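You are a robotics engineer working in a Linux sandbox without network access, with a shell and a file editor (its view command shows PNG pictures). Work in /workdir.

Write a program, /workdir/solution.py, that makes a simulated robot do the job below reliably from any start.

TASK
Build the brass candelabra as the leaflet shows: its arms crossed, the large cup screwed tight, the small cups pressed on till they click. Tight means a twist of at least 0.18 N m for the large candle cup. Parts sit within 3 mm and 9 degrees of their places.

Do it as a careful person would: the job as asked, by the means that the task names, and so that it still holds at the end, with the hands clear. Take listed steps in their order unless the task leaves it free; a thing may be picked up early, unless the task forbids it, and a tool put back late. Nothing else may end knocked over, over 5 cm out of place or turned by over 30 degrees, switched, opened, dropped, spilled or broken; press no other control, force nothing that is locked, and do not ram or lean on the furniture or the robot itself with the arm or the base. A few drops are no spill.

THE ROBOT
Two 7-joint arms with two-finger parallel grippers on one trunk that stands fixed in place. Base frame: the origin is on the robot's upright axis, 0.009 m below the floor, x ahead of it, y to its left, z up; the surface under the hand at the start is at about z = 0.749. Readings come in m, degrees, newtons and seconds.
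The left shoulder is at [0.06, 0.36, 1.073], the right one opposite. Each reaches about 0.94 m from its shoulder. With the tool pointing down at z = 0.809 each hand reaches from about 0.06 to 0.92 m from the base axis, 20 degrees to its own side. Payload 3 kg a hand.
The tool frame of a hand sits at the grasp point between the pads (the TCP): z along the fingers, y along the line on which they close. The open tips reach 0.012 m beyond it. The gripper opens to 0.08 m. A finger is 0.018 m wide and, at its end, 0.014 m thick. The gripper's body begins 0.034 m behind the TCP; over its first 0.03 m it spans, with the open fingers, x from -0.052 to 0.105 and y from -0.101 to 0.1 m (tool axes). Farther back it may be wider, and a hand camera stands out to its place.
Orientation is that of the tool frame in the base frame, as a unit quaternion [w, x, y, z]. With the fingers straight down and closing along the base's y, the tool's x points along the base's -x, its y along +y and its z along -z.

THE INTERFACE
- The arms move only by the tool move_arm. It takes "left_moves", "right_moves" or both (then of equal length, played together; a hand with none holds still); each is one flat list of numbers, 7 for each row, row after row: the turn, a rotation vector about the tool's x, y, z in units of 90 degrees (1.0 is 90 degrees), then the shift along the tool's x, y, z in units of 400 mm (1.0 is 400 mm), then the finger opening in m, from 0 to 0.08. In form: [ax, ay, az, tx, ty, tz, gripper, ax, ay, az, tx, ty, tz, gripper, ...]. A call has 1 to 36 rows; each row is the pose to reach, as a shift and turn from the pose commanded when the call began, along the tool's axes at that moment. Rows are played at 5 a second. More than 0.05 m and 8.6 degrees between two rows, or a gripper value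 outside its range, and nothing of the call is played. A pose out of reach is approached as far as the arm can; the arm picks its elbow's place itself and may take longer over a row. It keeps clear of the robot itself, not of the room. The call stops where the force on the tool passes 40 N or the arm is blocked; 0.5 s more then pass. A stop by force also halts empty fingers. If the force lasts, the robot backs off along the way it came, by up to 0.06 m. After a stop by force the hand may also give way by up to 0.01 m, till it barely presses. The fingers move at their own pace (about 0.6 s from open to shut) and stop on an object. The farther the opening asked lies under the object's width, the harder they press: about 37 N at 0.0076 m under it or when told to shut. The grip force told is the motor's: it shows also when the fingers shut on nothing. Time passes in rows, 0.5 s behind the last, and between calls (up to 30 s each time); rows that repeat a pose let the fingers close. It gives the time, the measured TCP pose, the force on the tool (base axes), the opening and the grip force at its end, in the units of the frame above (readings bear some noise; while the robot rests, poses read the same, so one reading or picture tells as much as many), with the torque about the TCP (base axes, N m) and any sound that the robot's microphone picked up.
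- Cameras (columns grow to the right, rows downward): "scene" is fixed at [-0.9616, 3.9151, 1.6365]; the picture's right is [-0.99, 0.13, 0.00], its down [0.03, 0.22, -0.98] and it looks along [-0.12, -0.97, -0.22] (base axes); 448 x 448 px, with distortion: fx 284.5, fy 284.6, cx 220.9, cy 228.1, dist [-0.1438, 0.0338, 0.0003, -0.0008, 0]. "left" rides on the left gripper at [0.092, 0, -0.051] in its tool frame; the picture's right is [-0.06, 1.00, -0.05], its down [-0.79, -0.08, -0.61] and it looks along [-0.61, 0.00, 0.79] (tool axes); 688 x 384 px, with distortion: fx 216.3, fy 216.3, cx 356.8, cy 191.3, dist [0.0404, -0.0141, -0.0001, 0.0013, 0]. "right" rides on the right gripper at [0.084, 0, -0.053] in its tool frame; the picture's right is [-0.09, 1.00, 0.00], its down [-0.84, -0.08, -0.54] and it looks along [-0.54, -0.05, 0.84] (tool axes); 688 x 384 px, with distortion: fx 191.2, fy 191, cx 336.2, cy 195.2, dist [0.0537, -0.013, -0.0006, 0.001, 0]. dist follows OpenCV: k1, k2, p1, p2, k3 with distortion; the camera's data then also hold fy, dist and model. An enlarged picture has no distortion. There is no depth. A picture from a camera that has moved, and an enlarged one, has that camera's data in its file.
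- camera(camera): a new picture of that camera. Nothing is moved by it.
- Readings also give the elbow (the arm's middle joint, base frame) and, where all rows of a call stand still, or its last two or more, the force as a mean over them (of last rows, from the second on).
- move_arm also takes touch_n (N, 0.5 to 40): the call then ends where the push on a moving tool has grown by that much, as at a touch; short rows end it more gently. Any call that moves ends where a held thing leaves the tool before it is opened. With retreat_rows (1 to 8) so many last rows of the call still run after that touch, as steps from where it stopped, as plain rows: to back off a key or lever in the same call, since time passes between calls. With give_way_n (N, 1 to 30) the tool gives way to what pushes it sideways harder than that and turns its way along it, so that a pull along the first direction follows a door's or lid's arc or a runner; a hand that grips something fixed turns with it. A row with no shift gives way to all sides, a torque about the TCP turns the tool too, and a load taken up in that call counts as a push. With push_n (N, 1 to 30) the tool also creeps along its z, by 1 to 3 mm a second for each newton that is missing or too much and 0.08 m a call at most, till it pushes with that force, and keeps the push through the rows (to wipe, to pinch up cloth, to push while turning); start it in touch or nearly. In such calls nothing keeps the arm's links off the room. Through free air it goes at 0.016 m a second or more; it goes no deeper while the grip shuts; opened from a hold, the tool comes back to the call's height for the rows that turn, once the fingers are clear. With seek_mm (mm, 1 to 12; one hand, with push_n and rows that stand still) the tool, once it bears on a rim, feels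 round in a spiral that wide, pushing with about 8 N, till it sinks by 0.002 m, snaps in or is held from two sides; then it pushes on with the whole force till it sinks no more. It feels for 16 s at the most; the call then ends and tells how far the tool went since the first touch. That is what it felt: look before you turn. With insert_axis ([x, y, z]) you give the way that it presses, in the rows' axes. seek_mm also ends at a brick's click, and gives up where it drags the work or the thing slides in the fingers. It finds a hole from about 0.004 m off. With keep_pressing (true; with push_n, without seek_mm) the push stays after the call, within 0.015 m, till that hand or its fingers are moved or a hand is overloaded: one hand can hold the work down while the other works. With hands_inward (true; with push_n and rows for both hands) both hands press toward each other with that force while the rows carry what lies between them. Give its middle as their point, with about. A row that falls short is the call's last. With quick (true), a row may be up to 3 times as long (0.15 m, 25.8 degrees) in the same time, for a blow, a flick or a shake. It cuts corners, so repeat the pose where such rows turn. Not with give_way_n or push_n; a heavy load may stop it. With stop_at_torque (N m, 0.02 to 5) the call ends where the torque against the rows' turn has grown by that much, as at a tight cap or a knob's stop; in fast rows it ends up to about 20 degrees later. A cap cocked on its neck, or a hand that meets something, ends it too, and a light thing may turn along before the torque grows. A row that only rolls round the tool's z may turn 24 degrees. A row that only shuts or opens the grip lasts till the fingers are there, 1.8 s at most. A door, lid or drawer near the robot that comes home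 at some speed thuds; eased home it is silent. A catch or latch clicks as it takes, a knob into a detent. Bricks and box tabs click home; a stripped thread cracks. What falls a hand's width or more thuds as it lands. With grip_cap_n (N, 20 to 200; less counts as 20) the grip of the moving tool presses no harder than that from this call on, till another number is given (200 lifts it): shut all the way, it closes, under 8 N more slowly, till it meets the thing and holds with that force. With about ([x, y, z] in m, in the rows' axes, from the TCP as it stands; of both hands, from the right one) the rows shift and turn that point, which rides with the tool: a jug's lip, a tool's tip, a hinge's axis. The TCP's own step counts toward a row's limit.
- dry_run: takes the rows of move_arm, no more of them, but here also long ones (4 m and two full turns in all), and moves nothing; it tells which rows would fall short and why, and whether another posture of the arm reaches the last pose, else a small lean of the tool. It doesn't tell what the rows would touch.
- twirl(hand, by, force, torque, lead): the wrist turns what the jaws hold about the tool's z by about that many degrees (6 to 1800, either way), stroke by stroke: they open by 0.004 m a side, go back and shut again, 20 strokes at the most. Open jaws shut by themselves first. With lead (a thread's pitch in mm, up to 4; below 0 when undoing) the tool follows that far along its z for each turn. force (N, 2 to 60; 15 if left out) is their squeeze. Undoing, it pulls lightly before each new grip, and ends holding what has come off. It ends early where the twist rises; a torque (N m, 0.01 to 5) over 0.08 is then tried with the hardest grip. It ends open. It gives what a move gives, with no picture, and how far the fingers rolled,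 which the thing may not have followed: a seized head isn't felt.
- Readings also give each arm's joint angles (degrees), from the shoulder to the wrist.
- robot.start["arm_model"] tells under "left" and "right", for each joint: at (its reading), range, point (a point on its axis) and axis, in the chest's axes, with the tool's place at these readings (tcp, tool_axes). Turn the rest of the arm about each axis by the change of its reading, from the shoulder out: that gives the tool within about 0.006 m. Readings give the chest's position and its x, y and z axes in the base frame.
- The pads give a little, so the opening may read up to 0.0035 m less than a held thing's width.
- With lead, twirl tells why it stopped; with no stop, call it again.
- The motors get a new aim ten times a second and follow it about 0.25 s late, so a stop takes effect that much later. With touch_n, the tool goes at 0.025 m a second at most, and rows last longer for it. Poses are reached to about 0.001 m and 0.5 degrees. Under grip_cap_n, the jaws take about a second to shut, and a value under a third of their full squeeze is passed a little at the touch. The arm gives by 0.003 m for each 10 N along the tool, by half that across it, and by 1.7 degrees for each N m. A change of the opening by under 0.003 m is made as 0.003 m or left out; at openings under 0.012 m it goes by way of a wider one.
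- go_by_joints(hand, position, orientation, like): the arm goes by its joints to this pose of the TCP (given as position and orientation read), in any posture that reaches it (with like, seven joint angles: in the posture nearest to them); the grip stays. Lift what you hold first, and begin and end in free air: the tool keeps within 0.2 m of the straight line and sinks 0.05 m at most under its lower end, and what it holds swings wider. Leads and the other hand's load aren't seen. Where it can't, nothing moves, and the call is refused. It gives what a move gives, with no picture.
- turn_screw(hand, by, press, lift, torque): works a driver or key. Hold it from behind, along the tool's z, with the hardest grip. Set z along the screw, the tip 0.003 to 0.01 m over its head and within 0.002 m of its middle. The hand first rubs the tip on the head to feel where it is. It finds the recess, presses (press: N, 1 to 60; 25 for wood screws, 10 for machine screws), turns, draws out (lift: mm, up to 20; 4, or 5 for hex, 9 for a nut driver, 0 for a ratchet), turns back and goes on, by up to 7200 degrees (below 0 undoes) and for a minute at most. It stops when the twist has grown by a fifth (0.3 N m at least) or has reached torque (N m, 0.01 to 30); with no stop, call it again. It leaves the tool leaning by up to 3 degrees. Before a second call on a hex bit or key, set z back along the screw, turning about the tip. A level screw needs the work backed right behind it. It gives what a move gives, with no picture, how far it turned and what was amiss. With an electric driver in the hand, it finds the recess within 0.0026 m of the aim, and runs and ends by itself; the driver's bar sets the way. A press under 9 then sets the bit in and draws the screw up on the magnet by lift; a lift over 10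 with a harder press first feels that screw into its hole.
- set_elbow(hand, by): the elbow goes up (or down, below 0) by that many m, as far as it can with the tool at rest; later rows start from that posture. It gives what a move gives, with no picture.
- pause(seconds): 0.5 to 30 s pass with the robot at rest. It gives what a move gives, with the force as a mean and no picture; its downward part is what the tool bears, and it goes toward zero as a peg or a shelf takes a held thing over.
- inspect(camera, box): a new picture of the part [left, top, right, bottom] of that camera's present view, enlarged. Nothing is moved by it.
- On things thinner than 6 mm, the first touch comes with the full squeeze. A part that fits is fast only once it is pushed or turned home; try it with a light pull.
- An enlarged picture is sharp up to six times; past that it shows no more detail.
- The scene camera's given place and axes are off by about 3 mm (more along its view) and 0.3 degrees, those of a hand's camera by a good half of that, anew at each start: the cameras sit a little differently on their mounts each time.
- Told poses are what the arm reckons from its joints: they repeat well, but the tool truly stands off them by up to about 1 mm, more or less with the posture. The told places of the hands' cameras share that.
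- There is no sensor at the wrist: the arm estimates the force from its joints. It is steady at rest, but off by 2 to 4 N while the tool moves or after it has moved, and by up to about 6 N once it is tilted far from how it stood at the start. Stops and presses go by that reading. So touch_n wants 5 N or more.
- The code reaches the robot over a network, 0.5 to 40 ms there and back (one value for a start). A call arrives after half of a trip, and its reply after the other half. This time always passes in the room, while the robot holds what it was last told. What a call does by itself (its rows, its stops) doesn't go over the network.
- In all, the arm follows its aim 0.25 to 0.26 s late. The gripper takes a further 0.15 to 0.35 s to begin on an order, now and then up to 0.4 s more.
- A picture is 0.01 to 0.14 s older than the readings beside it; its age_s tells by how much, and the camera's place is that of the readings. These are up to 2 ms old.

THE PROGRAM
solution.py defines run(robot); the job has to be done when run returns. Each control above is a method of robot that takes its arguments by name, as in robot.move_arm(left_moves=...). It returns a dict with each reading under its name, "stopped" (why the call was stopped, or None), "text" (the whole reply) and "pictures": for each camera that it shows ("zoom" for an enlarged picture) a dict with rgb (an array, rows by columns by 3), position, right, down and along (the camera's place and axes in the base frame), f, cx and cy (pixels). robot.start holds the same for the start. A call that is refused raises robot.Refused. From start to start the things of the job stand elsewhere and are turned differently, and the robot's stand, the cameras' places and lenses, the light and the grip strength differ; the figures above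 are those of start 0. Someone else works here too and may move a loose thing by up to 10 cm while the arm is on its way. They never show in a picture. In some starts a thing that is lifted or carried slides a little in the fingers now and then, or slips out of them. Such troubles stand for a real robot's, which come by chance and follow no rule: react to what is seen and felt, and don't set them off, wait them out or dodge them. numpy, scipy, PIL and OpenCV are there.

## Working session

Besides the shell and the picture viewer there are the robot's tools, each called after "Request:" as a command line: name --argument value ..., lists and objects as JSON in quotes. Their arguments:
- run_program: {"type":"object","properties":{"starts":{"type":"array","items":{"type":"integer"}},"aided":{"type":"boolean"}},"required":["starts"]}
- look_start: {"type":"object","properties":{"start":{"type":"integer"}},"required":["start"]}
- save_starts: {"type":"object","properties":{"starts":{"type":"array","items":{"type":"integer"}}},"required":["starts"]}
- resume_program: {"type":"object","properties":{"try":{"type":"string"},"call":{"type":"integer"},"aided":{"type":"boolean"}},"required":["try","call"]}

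Start 0 reads:
time: 0.0
left_position: [0.6151, 0.2775, 1.0683]
left_orientation: [0.0, 0.001, 1.0, 0.0]
left_contact_force: [0.0, 0.0, 0.0]
left_wrist_torque: [0.0, 0.0, 0.0]
left_opening: 0.08
left_gripper_force: 0.1
left_joint angles: [4.9, 2.5, 3.6, 115.9, -0.2, 61.6, 8.5]
left_elbow: [0.1551, 0.3471, 1.3851]
right_position: [0.5567, -0.3221, 1.0106]
right_orientation: [0.0, 0.0, 1.0, 0.0]
right_contact_force: [0.0, 0.0, 0.0]
right_wrist_torque: [0.0, 0.0, 0.0]
right_opening: 0.08
right_gripper_force: 0.1
right_joint angles: [2.3, -4.2, 2.0, 133.1, 0.2, 51.1, 4.3]
right_elbow: [0.1192, -0.355, 1.394]
chest position: [-0.0001, -0.0, 1.0729]
chest axes: [[1.0, 0.0003, 0.0], [-0.0003, 1.0, 0.0], [0.0, 0.0, 1.0]]
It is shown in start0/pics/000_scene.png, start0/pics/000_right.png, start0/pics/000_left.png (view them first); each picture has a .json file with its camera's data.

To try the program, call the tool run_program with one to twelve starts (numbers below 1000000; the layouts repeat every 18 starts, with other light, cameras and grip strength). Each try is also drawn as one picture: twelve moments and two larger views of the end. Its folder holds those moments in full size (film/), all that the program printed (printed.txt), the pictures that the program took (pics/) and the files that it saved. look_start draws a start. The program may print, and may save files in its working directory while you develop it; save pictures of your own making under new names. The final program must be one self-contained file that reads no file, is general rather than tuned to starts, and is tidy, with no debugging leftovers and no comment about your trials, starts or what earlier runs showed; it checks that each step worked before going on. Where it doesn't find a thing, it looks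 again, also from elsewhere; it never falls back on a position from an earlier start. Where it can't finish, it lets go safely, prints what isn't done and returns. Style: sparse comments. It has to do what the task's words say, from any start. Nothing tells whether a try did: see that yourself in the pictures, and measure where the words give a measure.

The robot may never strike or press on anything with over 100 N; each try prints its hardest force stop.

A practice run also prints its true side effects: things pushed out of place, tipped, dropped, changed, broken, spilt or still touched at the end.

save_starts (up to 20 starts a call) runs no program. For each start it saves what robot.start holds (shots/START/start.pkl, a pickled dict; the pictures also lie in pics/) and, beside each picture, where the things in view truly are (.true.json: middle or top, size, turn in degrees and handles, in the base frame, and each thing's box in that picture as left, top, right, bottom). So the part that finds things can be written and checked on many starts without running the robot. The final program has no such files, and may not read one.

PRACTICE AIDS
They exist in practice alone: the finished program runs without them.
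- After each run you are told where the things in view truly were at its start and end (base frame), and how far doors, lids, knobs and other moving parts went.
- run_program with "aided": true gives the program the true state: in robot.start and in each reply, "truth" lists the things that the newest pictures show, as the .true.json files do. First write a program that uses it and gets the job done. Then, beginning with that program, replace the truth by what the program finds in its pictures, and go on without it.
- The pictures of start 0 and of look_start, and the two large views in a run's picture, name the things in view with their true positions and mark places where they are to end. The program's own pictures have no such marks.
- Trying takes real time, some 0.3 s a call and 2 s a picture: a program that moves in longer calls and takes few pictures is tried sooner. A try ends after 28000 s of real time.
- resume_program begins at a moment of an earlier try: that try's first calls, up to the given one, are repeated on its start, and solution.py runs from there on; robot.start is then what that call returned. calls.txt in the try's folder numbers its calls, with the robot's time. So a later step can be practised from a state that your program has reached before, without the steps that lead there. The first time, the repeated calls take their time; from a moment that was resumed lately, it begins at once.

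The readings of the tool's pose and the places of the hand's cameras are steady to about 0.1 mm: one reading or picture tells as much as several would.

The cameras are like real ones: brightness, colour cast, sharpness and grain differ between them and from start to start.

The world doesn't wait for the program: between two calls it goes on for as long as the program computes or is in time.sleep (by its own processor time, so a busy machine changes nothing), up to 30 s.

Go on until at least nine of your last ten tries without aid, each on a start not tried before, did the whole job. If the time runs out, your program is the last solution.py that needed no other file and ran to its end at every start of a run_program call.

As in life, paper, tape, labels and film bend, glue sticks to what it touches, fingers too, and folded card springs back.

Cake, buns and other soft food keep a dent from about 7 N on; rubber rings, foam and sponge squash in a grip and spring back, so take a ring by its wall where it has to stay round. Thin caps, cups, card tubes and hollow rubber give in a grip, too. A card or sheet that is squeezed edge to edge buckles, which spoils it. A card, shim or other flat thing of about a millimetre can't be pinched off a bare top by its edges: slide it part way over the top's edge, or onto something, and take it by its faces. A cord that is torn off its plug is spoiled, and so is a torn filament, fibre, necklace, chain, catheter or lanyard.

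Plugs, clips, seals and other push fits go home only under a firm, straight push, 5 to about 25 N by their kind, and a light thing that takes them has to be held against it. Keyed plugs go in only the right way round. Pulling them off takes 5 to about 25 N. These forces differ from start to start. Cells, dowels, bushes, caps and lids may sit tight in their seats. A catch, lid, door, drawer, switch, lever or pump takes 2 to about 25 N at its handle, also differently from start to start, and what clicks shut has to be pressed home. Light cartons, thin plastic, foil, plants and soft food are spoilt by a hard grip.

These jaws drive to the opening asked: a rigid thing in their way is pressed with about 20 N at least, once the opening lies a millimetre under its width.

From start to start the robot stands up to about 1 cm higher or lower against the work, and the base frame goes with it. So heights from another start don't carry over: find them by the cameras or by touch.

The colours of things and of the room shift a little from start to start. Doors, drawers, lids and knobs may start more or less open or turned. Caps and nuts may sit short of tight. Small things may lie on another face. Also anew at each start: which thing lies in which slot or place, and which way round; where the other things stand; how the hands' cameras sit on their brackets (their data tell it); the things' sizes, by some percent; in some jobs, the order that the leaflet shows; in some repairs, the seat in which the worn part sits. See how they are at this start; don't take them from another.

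```bash
cd /workdir; ls -laR . | head -50; cat start0/pics/*.json; nproc; python3 -c "import cv2,scipy,numpy;print(cv2.__version__,scipy.__version__,numpy.__version__)"
```

```text
.:
total 16
drwxr-xr-x  4 agent agent 4096 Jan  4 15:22 .
drwxr-xr-x 22 root  root  4096 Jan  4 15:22 ..
drwxr-xr-x  2 agent agent 4096 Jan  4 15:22 pics
drwxr-xr-x  3 agent agent 4096 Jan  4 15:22 start0

./pics:
total 8
drwxr-xr-x 2 agent agent 4096 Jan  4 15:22 .
drwxr-xr-x 4 agent agent 4096 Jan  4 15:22 ..

./start0:
total 12
drwxr-xr-x 3 agent agent 4096 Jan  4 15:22 .
drwxr-xr-x 4 agent agent 4096 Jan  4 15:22 ..
drwxr-xr-x 2 agent agent 4096 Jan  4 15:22 pics

./start0/pics:
total 1092
drwxr-xr-x 2 agent agent   4096 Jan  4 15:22 .
drwxr-xr-x 3 agent agent   4096 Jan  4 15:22 ..
-rw-r--r-- 1 agent agent    278 Jan  1  1970 000_left.json
-rw-r--r-- 1 agent agent 399447 Jan  1  1970 000_left.png
-rw-r--r-- 1 agent agent    276 Jan  1  1970 000_right.json
-rw-r--r-- 1 agent agent 388732 Jan  1  1970 000_right.png
-rw-r--r-- 1 agent agent    278 Jan  1  1970 000_scene.json
-rw-r--r-- 1 agent agent 306590 Jan  1  1970 000_scene.png
{"position": [0.5235, 0.2773, 1.1205], "right": [0.0651, 0.9967, 0.0481], "down": [0.7892, -0.0809, 0.6088], "along": [0.6107, -0.0016, -0.7919], "f": 216.3, "cx": 356.8, "cy": 191.3, "fy": 216.3, "dist": [0.0404, -0.0141, -0.0001, 0.0013, 0], "model": "radial", "age_s": 0.044}{"position": [0.4725, -0.3215, 1.0634], "right": [0.0917, 0.9958, -0.0004], "down": [0.8373, -0.0768, 0.5412], "along": [0.5389, -0.05, -0.8409], "f": 191.2, "cx": 336.2, "cy": 195.2, "fy": 191.0, "dist": [0.0537, -0.013, -0.0006, 0.001, 0], "model": "radial", "age_s": 0.029}{"position": [-0.9616, 3.9151, 1.6365], "right": [-0.9921, 0.1257, 0.0], "down": [0.0276, 0.2177, -0.9756], "along":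 [-0.1226, -0.9679, -0.2195], "f": 284.5, "cx": 220.9, "cy": 228.1, "fy": 284.6, "dist": [-0.1438, 0.0338, 0.0003, -0.0008, 0], "model": "radial", "age_s": 0.108}2
4.12.0 1.16.1 2.3.5
```

View /workdir/start0/pics/000_scene.png

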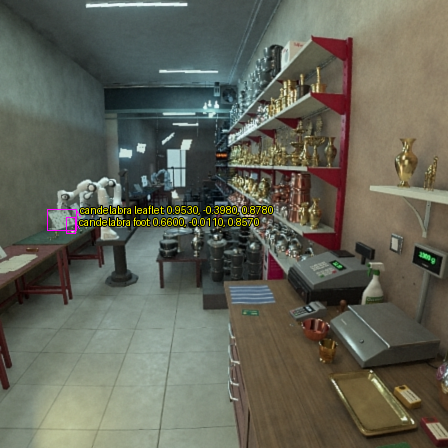

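View /workdir/start0/pics/000_right.png

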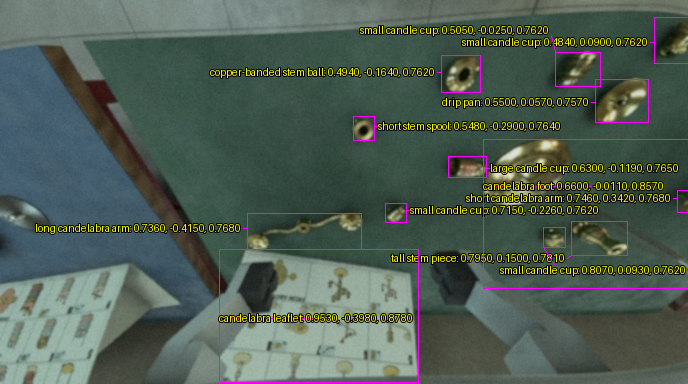

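View /workdir/start0/pics/000_left.png

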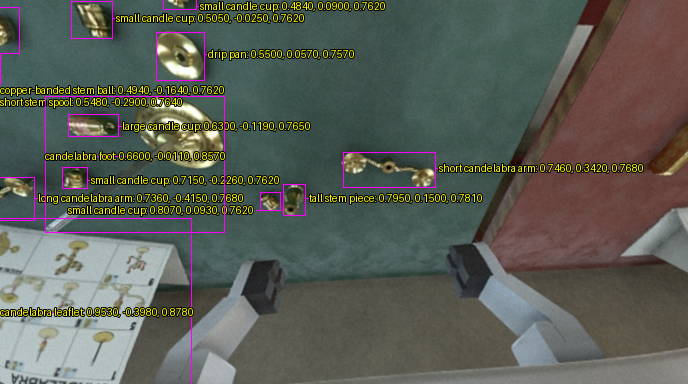

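Request:
save_starts --starts '[0,1,2,3,4,5,6,7,8,9,10,11,12,13,14,15,16,17]'

```text
shots/0: start.pkl, pics/000_scene.true.json, pics/000_right.true.json, pics/000_left.true.json
shots/1: start.pkl, pics/000_scene.true.json, pics/000_right.true.json, pics/000_left.true.json
shots/2: start.pkl, pics/000_scene.true.json, pics/000_right.true.json, pics/000_left.true.json
shots/3: start.pkl, pics/000_scene.true.json, pics/000_right.true.json, pics/000_left.true.json
shots/4: start.pkl, pics/000_scene.true.json, pics/000_right.true.json, pics/000_left.true.json
shots/5: start.pkl, pics/000_scene.true.json, pics/000_right.true.json, pics/000_left.true.json
shots/6: start.pkl, pics/000_scene.true.json, pics/000_right.true.json, pics/000_left.true.json
shots/7: start.pkl, pics/000_scene.true.json, pics/000_right.true.json, pics/000_left.true.json
shots/8: start.pkl, pics/000_scene.true.json, pics/000_right.true.json, pics/000_left.true.json
shots/9: start.pkl, pics/000_scene.true.json, pics/000_right.true.json, pics/000_left.true.json
shots/10: start.pkl, pics/000_scene.true.json, pics/000_right.true.json, pics/000_left.true.json
shots/11: start.pkl, pics/000_scene.true.json, pics/000_right.true.json, pics/000_left.true.json
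shots/12: start.pkl, pics/000_scene.true.json, pics/000_right.true.json, pics/000_left.true.json
shots/13: start.pkl, pics/000_scene.true.json, pics/000_right.true.json, pics/000_left.true.json
shots/14: start.pkl, pics/000_scene.true.json, pics/000_right.true.json, pics/000_left.true.json
shots/15: start.pkl, pics/000_scene.true.json, pics/000_right.true.json, pics/000_left.true.json
shots/16: start.pkl, pics/000_scene.true.json, pics/000_right.true.json, pics/000_left.true.json
shots/17: start.pkl, pics/000_scene.true.json, pics/000_right.true.json, pics/000_left.true.json
```

```bash
cd /workdir; ls -la shots/0 shots/0/pics; cat shots/0/pics/000_right.true.json; echo; cat shots/0/pics/000_left.true.json; echo; cat shots/0/pics/000_scene.true.json; python3 -c "
import pickle
d=pickle.load(open('shots/0/start.pkl','rb'))
for k,v in d.items():
    if k=='pictures':
        for c,p in v.items(): print(c,{a:(b if a!='rgb' else b.shape) for a,b in p.items()})
    else: print(k,repr(v))
"
```

```text
shots/0:
total 2156
drwxr-xr-x  3 agent agent    4096 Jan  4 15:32 .
drwxr-xr-x 20 agent agent    4096 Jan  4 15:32 ..
drwxr-xr-x  2 agent agent    4096 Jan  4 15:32 pics
-rw-r--r--  1 agent agent 2192281 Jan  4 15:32 start.pkl

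shots/0/pics:
total 1108
drwxr-xr-x 2 agent agent   4096 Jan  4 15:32 .
drwxr-xr-x 3 agent agent   4096 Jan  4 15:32 ..
-rw-r--r-- 1 agent agent    278 Jan  1  1970 000_left.json
-rw-r--r-- 1 agent agent 396805 Jan  1  1970 000_left.png
-rw-r--r-- 1 agent agent   2336 Jan  1  1970 000_left.true.json
-rw-r--r-- 1 agent agent    276 Jan  1  1970 000_right.json
-rw-r--r-- 1 agent agent 382624 Jan  1  1970 000_right.png
-rw-r--r-- 1 agent agent   2348 Jan  1  1970 000_right.true.json
-rw-r--r-- 1 agent agent    278 Jan  1  1970 000_scene.json
-rw-r--r-- 1 agent agent 316414 Jan  1  1970 000_scene.png
-rw-r--r-- 1 agent agent   2032 Jan  1  1970 000_scene.true.json
{"time_s": 0.0, "things": [{"name": "tall stem piece", "centre": [0.795, 0.15, 0.781], "size": [0.038, 0.036, 0.063], "yaw": -1.0, "tilt": 0, "foot_top_z": [0.749, 0.812], "box": [571, 221, 627, 255]}, {"name": "copper-banded stem ball", "centre": [0.494, -0.164, 0.762], "size": [0.038, 0.036, 0.025], "yaw": 162.0, "tilt": 0, "foot_top_z": [0.749, 0.775], "box": [441, 55, 480, 92]}, {"name": "long candelabra arm", "centre": [0.736, -0.415, 0.768], "size": [0.241, 0.042, 0.039], "yaw": 101.0, "tilt": 0, "foot_top_z": [0.749, 0.787], "box": [247, 213, 361, 249]}, {"name": "short stem spool", "centre": [0.548, -0.29, 0.764], "size": [0.026, 0.025, 0.029], "yaw": -101.0, "tilt": 0, "foot_top_z": [0.749, 0.779], "box": [353, 116, 374, 140]}, {"name": "short candelabra arm", "centre": [0.746, 0.342, 0.768], "size": [0.18, 0.042, 0.039], "yaw": -109.0, "tilt": 0, "foot_top_z": [0.748, 0.787], "box": [677, 190, 710, 212]}, {"name": "drip pan", "centre": [0.55, 0.057, 0.757], "size": [0.054, 0.052, 0.015], "yaw": -128.0, "tilt": 0, "foot_top_z": [0.749, 0.764], "box": [595, 79, 648, 122]}, {"name": "large candle cup", "centre":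 [0.63, -0.119, 0.765], "size": [0.031, 0.03, 0.042], "yaw": -10.0, "tilt": 90, "foot_top_z": [0.749, 0.78], "box": [448, 156, 486, 177]}, {"name": "small candle cup", "centre": [0.484, 0.09, 0.762], "size": [0.027, 0.026, 0.031], "yaw": -128.0, "tilt": 90, "foot_top_z": [0.749, 0.776], "box": [654, 17, 702, 63]}, {"name": "small candle cup", "centre": [0.715, -0.226, 0.762], "size": [0.027, 0.026, 0.031], "yaw": 44.0, "tilt": 90, "foot_top_z": [0.749, 0.776], "box": [385, 203, 406, 222]}, {"name": "small candle cup", "centre": [0.505, -0.025, 0.762], "size": [0.027, 0.026, 0.031], "yaw": -104.0, "tilt": 90, "foot_top_z": [0.749, 0.776], "box": [555, 52, 600, 86]}, {"name": "small candle cup", "centre": [0.807, 0.093, 0.762], "size": [0.027, 0.026, 0.031], "yaw": 118.0, "tilt": 90, "foot_top_z": [0.749, 0.776], "box": [543, 227, 565, 247]}, {"name": "candelabra foot", "centre": [0.66, -0.011, 0.857], "size": [0.126, 0.126, 0.216], "yaw": -87.0, "tilt": 0, "foot_top_z": [0.749, 0.965], "box": [483, 139, 709, 288]}, {"name": "candelabra leaflet", "centre": [0.953, -0.398, 0.878], "size": [0.407, 0.187, 0.257], "yaw": -108.0, "tilt": 0, "foot_top_z": [0.749, 1.007], "box": [219, 249, 418, 382]}]}
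{"time_s": 0.0, "things": [{"name": "tall stem piece", "centre": [0.795, 0.15, 0.781], "size": [0.038, 0.036, 0.063], "yaw": -1.0, "tilt": 0, "foot_top_z": [0.749, 0.812], "box": [283, 184, 305, 215]}, {"name": "copper-banded stem ball", "centre": [0.494, -0.164, 0.762], "size": [0.038, 0.036, 0.025], "yaw": 162.0, "tilt": 0, "foot_top_z": [0.749, 0.775], "box": [-22, 7, 19, 53]}, {"name": "long candelabra arm", "centre": [0.736, -0.415, 0.768], "size": [0.241, 0.042, 0.039], "yaw": 101.0, "tilt": 0, "foot_top_z": [0.749, 0.787], "box": [-45, 177, 34, 220]}, {"name": "short stem spool", "centre": [0.548, -0.29, 0.764], "size": [0.026, 0.025, 0.029], "yaw": -101.0, "tilt": 0, "foot_top_z": [0.749, 0.779], "box": [-38, 73, -20, 101]}, {"name": "short candelabra arm", "centre": [0.746, 0.342, 0.768], "size": [0.18, 0.042, 0.039], "yaw": -109.0, "tilt": 0, "foot_top_z": [0.748, 0.787], "box": [343, 152, 435, 187]}, {"name": "drip pan", "centre": [0.55, 0.057, 0.757], "size": [0.054, 0.052, 0.015], "yaw": -128.0, "tilt": 0, "foot_top_z": [0.749, 0.764], "box": [156, 32, 204, 80]}, {"name": "large candle cup", "centre": [0.63, -0.119, 0.765], "size": [0.031, 0.03, 0.042], "yaw": -10.0, "tilt": 90, "foot_top_z": [0.749, 0.78], "box": [68, 114, 118, 136]}, {"name": "small candle cup", "centre": [0.484, 0.09, 0.762], "size": [0.027, 0.026, 0.031], "yaw": -128.0, "tilt": 90, "foot_top_z": [0.749, 0.776], "box": [163, -38, 196, 9]}, {"name": "small candle cup", "centre": [0.715, -0.226, 0.762], "size": [0.027, 0.026, 0.031], "yaw": 44.0, "tilt": 90, "foot_top_z": [0.749, 0.776], "box": [62, 167, 87, 188]}, {"name": "small candle cup", "centre": [0.505, -0.025, 0.762], "size": [0.027, 0.026, 0.031], "yaw": -104.0, "tilt": 90, "foot_top_z": [0.749, 0.776], "box": [71, 1, 112, 38]}, {"name":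 "small candle cup", "centre": [0.807, 0.093, 0.762], "size": [0.027, 0.026, 0.031], "yaw": 118.0, "tilt": 90, "foot_top_z": [0.749, 0.776], "box": [260, 192, 280, 210]}, {"name": "candelabra foot", "centre": [0.66, -0.011, 0.857], "size": [0.126, 0.126, 0.216], "yaw": -87.0, "tilt": 0, "foot_top_z": [0.749, 0.965], "box": [45, 96, 224, 232]}, {"name": "candelabra leaflet", "centre": [0.953, -0.398, 0.878], "size": [0.407, 0.187, 0.257], "yaw": -108.0, "tilt": 0, "foot_top_z": [0.749, 1.007], "box": [-44, 218, 191, 404]}]}
{"time_s": 0.0, "things": [{"name": "tall stem piece", "centre": [0.795, 0.15, 0.781], "size": [0.038, 0.036, 0.063], "yaw": -1.0, "tilt": 0, "foot_top_z": [0.749, 0.812]}, {"name": "copper-banded stem ball", "centre": [0.494, -0.164, 0.762], "size": [0.038, 0.036, 0.025], "yaw": 162.0, "tilt": 0, "foot_top_z": [0.749, 0.775]}, {"name": "long candelabra arm", "centre": [0.736, -0.415, 0.768], "size": [0.241, 0.042, 0.039], "yaw": 101.0, "tilt": 0, "foot_top_z": [0.749, 0.787]}, {"name": "short stem spool", "centre": [0.548, -0.29, 0.764], "size": [0.026, 0.025, 0.029], "yaw": -101.0, "tilt": 0, "foot_top_z": [0.749, 0.779]}, {"name": "short candelabra arm", "centre": [0.746, 0.342, 0.768], "size": [0.18, 0.042, 0.039], "yaw": -109.0, "tilt": 0, "foot_top_z": [0.748, 0.787]}, {"name": "drip pan", "centre": [0.55, 0.057, 0.757], "size": [0.054, 0.052, 0.015], "yaw": -128.0, "tilt": 0, "foot_top_z": [0.749, 0.764]}, {"name": "large candle cup", "centre": [0.63, -0.119, 0.765], "size": [0.031, 0.03, 0.042], "yaw": -10.0, "tilt": 90, "foot_top_z": [0.749, 0.78]}, {"name": "small candle cup", "centre": [0.484, 0.09, 0.762], "size": [0.027, 0.026, 0.031], "yaw": -128.0, "tilt": 90, "foot_top_z": [0.749, 0.776]}, {"name": "small candle cup", "centre": [0.715,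 -0.226, 0.762], "size": [0.027, 0.026, 0.031], "yaw": 44.0, "tilt": 90, "foot_top_z": [0.749, 0.776]}, {"name": "small candle cup", "centre": [0.505, -0.025, 0.762], "size": [0.027, 0.026, 0.031], "yaw": -104.0, "tilt": 90, "foot_top_z": [0.749, 0.776]}, {"name": "small candle cup", "centre": [0.807, 0.093, 0.762], "size": [0.027, 0.026, 0.031], "yaw": 118.0, "tilt": 90, "foot_top_z": [0.749, 0.776]}, {"name": "candelabra foot", "centre": [0.66, -0.011, 0.857], "size": [0.126, 0.126, 0.216], "yaw": -87.0, "tilt": 0, "foot_top_z": [0.749, 0.965], "box": [66, 217, 75, 233]}, {"name": "candelabra leaflet", "centre": [0.953, -0.398, 0.878], "size": [0.407, 0.187, 0.257], "yaw": -108.0, "tilt": 0, "foot_top_z": [0.749, 1.007], "box": [47, 209, 76, 230]}]}stopped None
text 'time: 0.0\nleft_position: [0.6151, 0.2775, 1.0683]\nleft_orientation: [0.0, 0.001, 1.0, 0.0]\nleft_contact_force: [0.0, 0.0, 0.0]\nleft_wrist_torque: [0.0, 0.0, 0.0]\nleft_opening: 0.08\nleft_gripper_force: 0.1\nleft_joint angles: [4.9, 2.5, 3.6, 115.9, -0.2, 61.6, 8.5]\nleft_elbow: [0.1551, 0.3471, 1.3851]\nright_position: [0.5567, -0.3221, 1.0106]\nright_orientation: [0.0, 0.0, 1.0, 0.0]\nright_contact_force: [0.0, 0.0, 0.0]\nright_wrist_torque: [0.0, 0.0, 0.0]\nright_opening: 0.08\nright_gripper_force: 0.1\nright_joint angles: [2.3, -4.2, 2.0, 133.1, 0.2, 51.1, 4.3]\nright_elbow: [0.1192, -0.355, 1.394]\nchest position: [-0.0001, -0.0, 1.0729]\nchest axes: [[1.0, 0.0003, 0.0], [-0.0003, 1.0, 0.0], [0.0, 0.0, 1.0]]'
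time 0.0
left_position [0.6151, 0.2775, 1.0683]
left_orientation [0.0, 0.001, 1.0, 0.0]
left_contact_force [0.0, 0.0, 0.0]
left_wrist_torque [0.0, 0.0, 0.0]
left_opening 0.08
left_gripper_force 0.1
left_joint angles [4.9, 2.5, 3.6, 115.9, -0.2, 61.6, 8.5]
left_elbow [0.1551, 0.3471, 1.3851]
right_position [0.5567, -0.3221, 1.0106]
right_orientation [0.0, 0.0, 1.0, 0.0]
right_contact_force [0.0, 0.0, 0.0]
right_wrist_torque [0.0, 0.0, 0.0]
right_opening 0.08
right_gripper_force 0.1
right_joint angles [2.3, -4.2, 2.0, 133.1, 0.2, 51.1, 4.3]
right_elbow [0.1192, -0.355, 1.394]
chest position [-0.0001, -0.0, 1.0729]
chest axes [[1.0, 0.0003, 0.0], [-0.0003, 1.0, 0.0], [0.0, 0.0, 1.0]]
scene {'position': array([-0.9616,  3.9151,  1.6365]), 'right': array([-0.9921,  0.1257,  0.    ]), 'down': array([ 0.0276,  0.2177, -0.9756]), 'along': array([-0.1226, -0.9679, -0.2195]), 'f': 284.5, 'cx': 220.9, 'cy': 228.1, 'fy': 284.6, 'dist': array([-0.1438,  0.0338,  0.0003, -0.0008,  0.    ]), 'model': 'radial', 'age_s': 0.108, 'rgb': (448, 448, 3)}
right {'position': array([ 0.4725, -0.3215,  1.0634]), 'right': array([ 9.170e-02,  9.958e-01, -4.000e-04]), 'down': array([ 0.8373, -0.0768,  0.5412]), 'along': array([ 0.5389, -0.05  , -0.8409]), 'f': 191.2, 'cx': 336.2, 'cy': 195.2, 'fy': 191.0, 'dist': array([ 0.0537, -0.013 , -0.0006,  0.001 ,  0.    ]), 'model': 'radial', 'age_s': 0.029, 'rgb': (384, 688, 3)}
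left {'position': array([0.5235, 0.2773, 1.1205]), 'right': array([0.0651, 0.9967, 0.0481]), 'down': array([ 0.7892, -0.0809,  0.6088]), 'along': array([ 0.6107, -0.0016, -0.7919]), 'f': 216.3, 'cx': 356.8, 'cy': 191.3, 'fy': 216.3, 'dist': array([ 0.0404, -0.0141, -0.0001,  0.0013,  0.    ]), 'model': 'radial', 'age_s': 0.044, 'rgb': (384, 688, 3)}
arm_model {'left': {'at': [4.93, 2.48, 3.59, 115.89, -0.22, 61.63, 8.48], 'range': [[-164.0, 164.0], [-99.0, 99.0], [-164.0, 164.0], [6.0, 174.0], [-164.0, 164.0], [-33.0, 179.0], [-209.0, 119.0]], 'point': [[0.06, 0.36, 0.0], [0.06, 0.36, 0.0], [0.0736, 0.3588, 0.3157], [0.1552, 0.3466, 0.3121], [0.528, 0.2905, 0.2023], [0.528, 0.2905, 0.2023], [0.6151, 0.2773, 0.0953]], 'axis': [[0.0, 0.0, -1.0], [0.0859, 0.9963, 0.0], [-0.0432, 0.0037, -0.9991], [0.1481, 0.989, -0.0027], [-0.87, 0.1316, 0.4751], [0.1499, 0.9887, 0.0006], [-0.0001, -0.0006, 1.0]], 'slides': [False, False, False, False, False, False, False], 'tcp': [0.6151, 0.2774, -0.0047], 'tool_axes': [[-1.0, 0.0025, -0.0001], [0.0025, 1.0, 0.0006], [0.0001, 0.0006, -1.0]]}, 'right': {'at': [2.32, -4.21, 2.0, 133.07, 0.17, 51.15, 4.26], 'range': [[-164.0, 164.0], [-99.0, 99.0], [-164.0, 164.0], [6.0, 174.0], [-164.0, 164.0], [-33.0, 179.0], [-209.0, 119.0]], 'point': [[0.06, -0.36, 0.0], [0.06, -0.36, 0.0], [0.0368, -0.3609, 0.3151], [0.1189, -0.3547, 0.3212], [0.4687, -0.3288, 0.1445], [0.4687, -0.3288, 0.1445], [0.5564, -0.3224, 0.0375]], 'axis': [[0.0, 0.0, 1.0], [-0.0405, 0.9992, 0.0], [-0.0734, -0.003, 0.9973], [-0.0753, 0.9972, -0.0026], [0.7766, 0.057, -0.6274], [-0.0734, 0.9973, -0.0002], [-0.0001, -0.0002, -1.0]], 'slides': [False, False, False, False, False, False, False], 'tcp': [0.5564, -0.3224, -0.0625], 'tool_axes': [[-1.0, 0.001, 0.0001], [0.001, 1.0, -0.0002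], [-0.0001, -0.0002, -1.0]]}}
```

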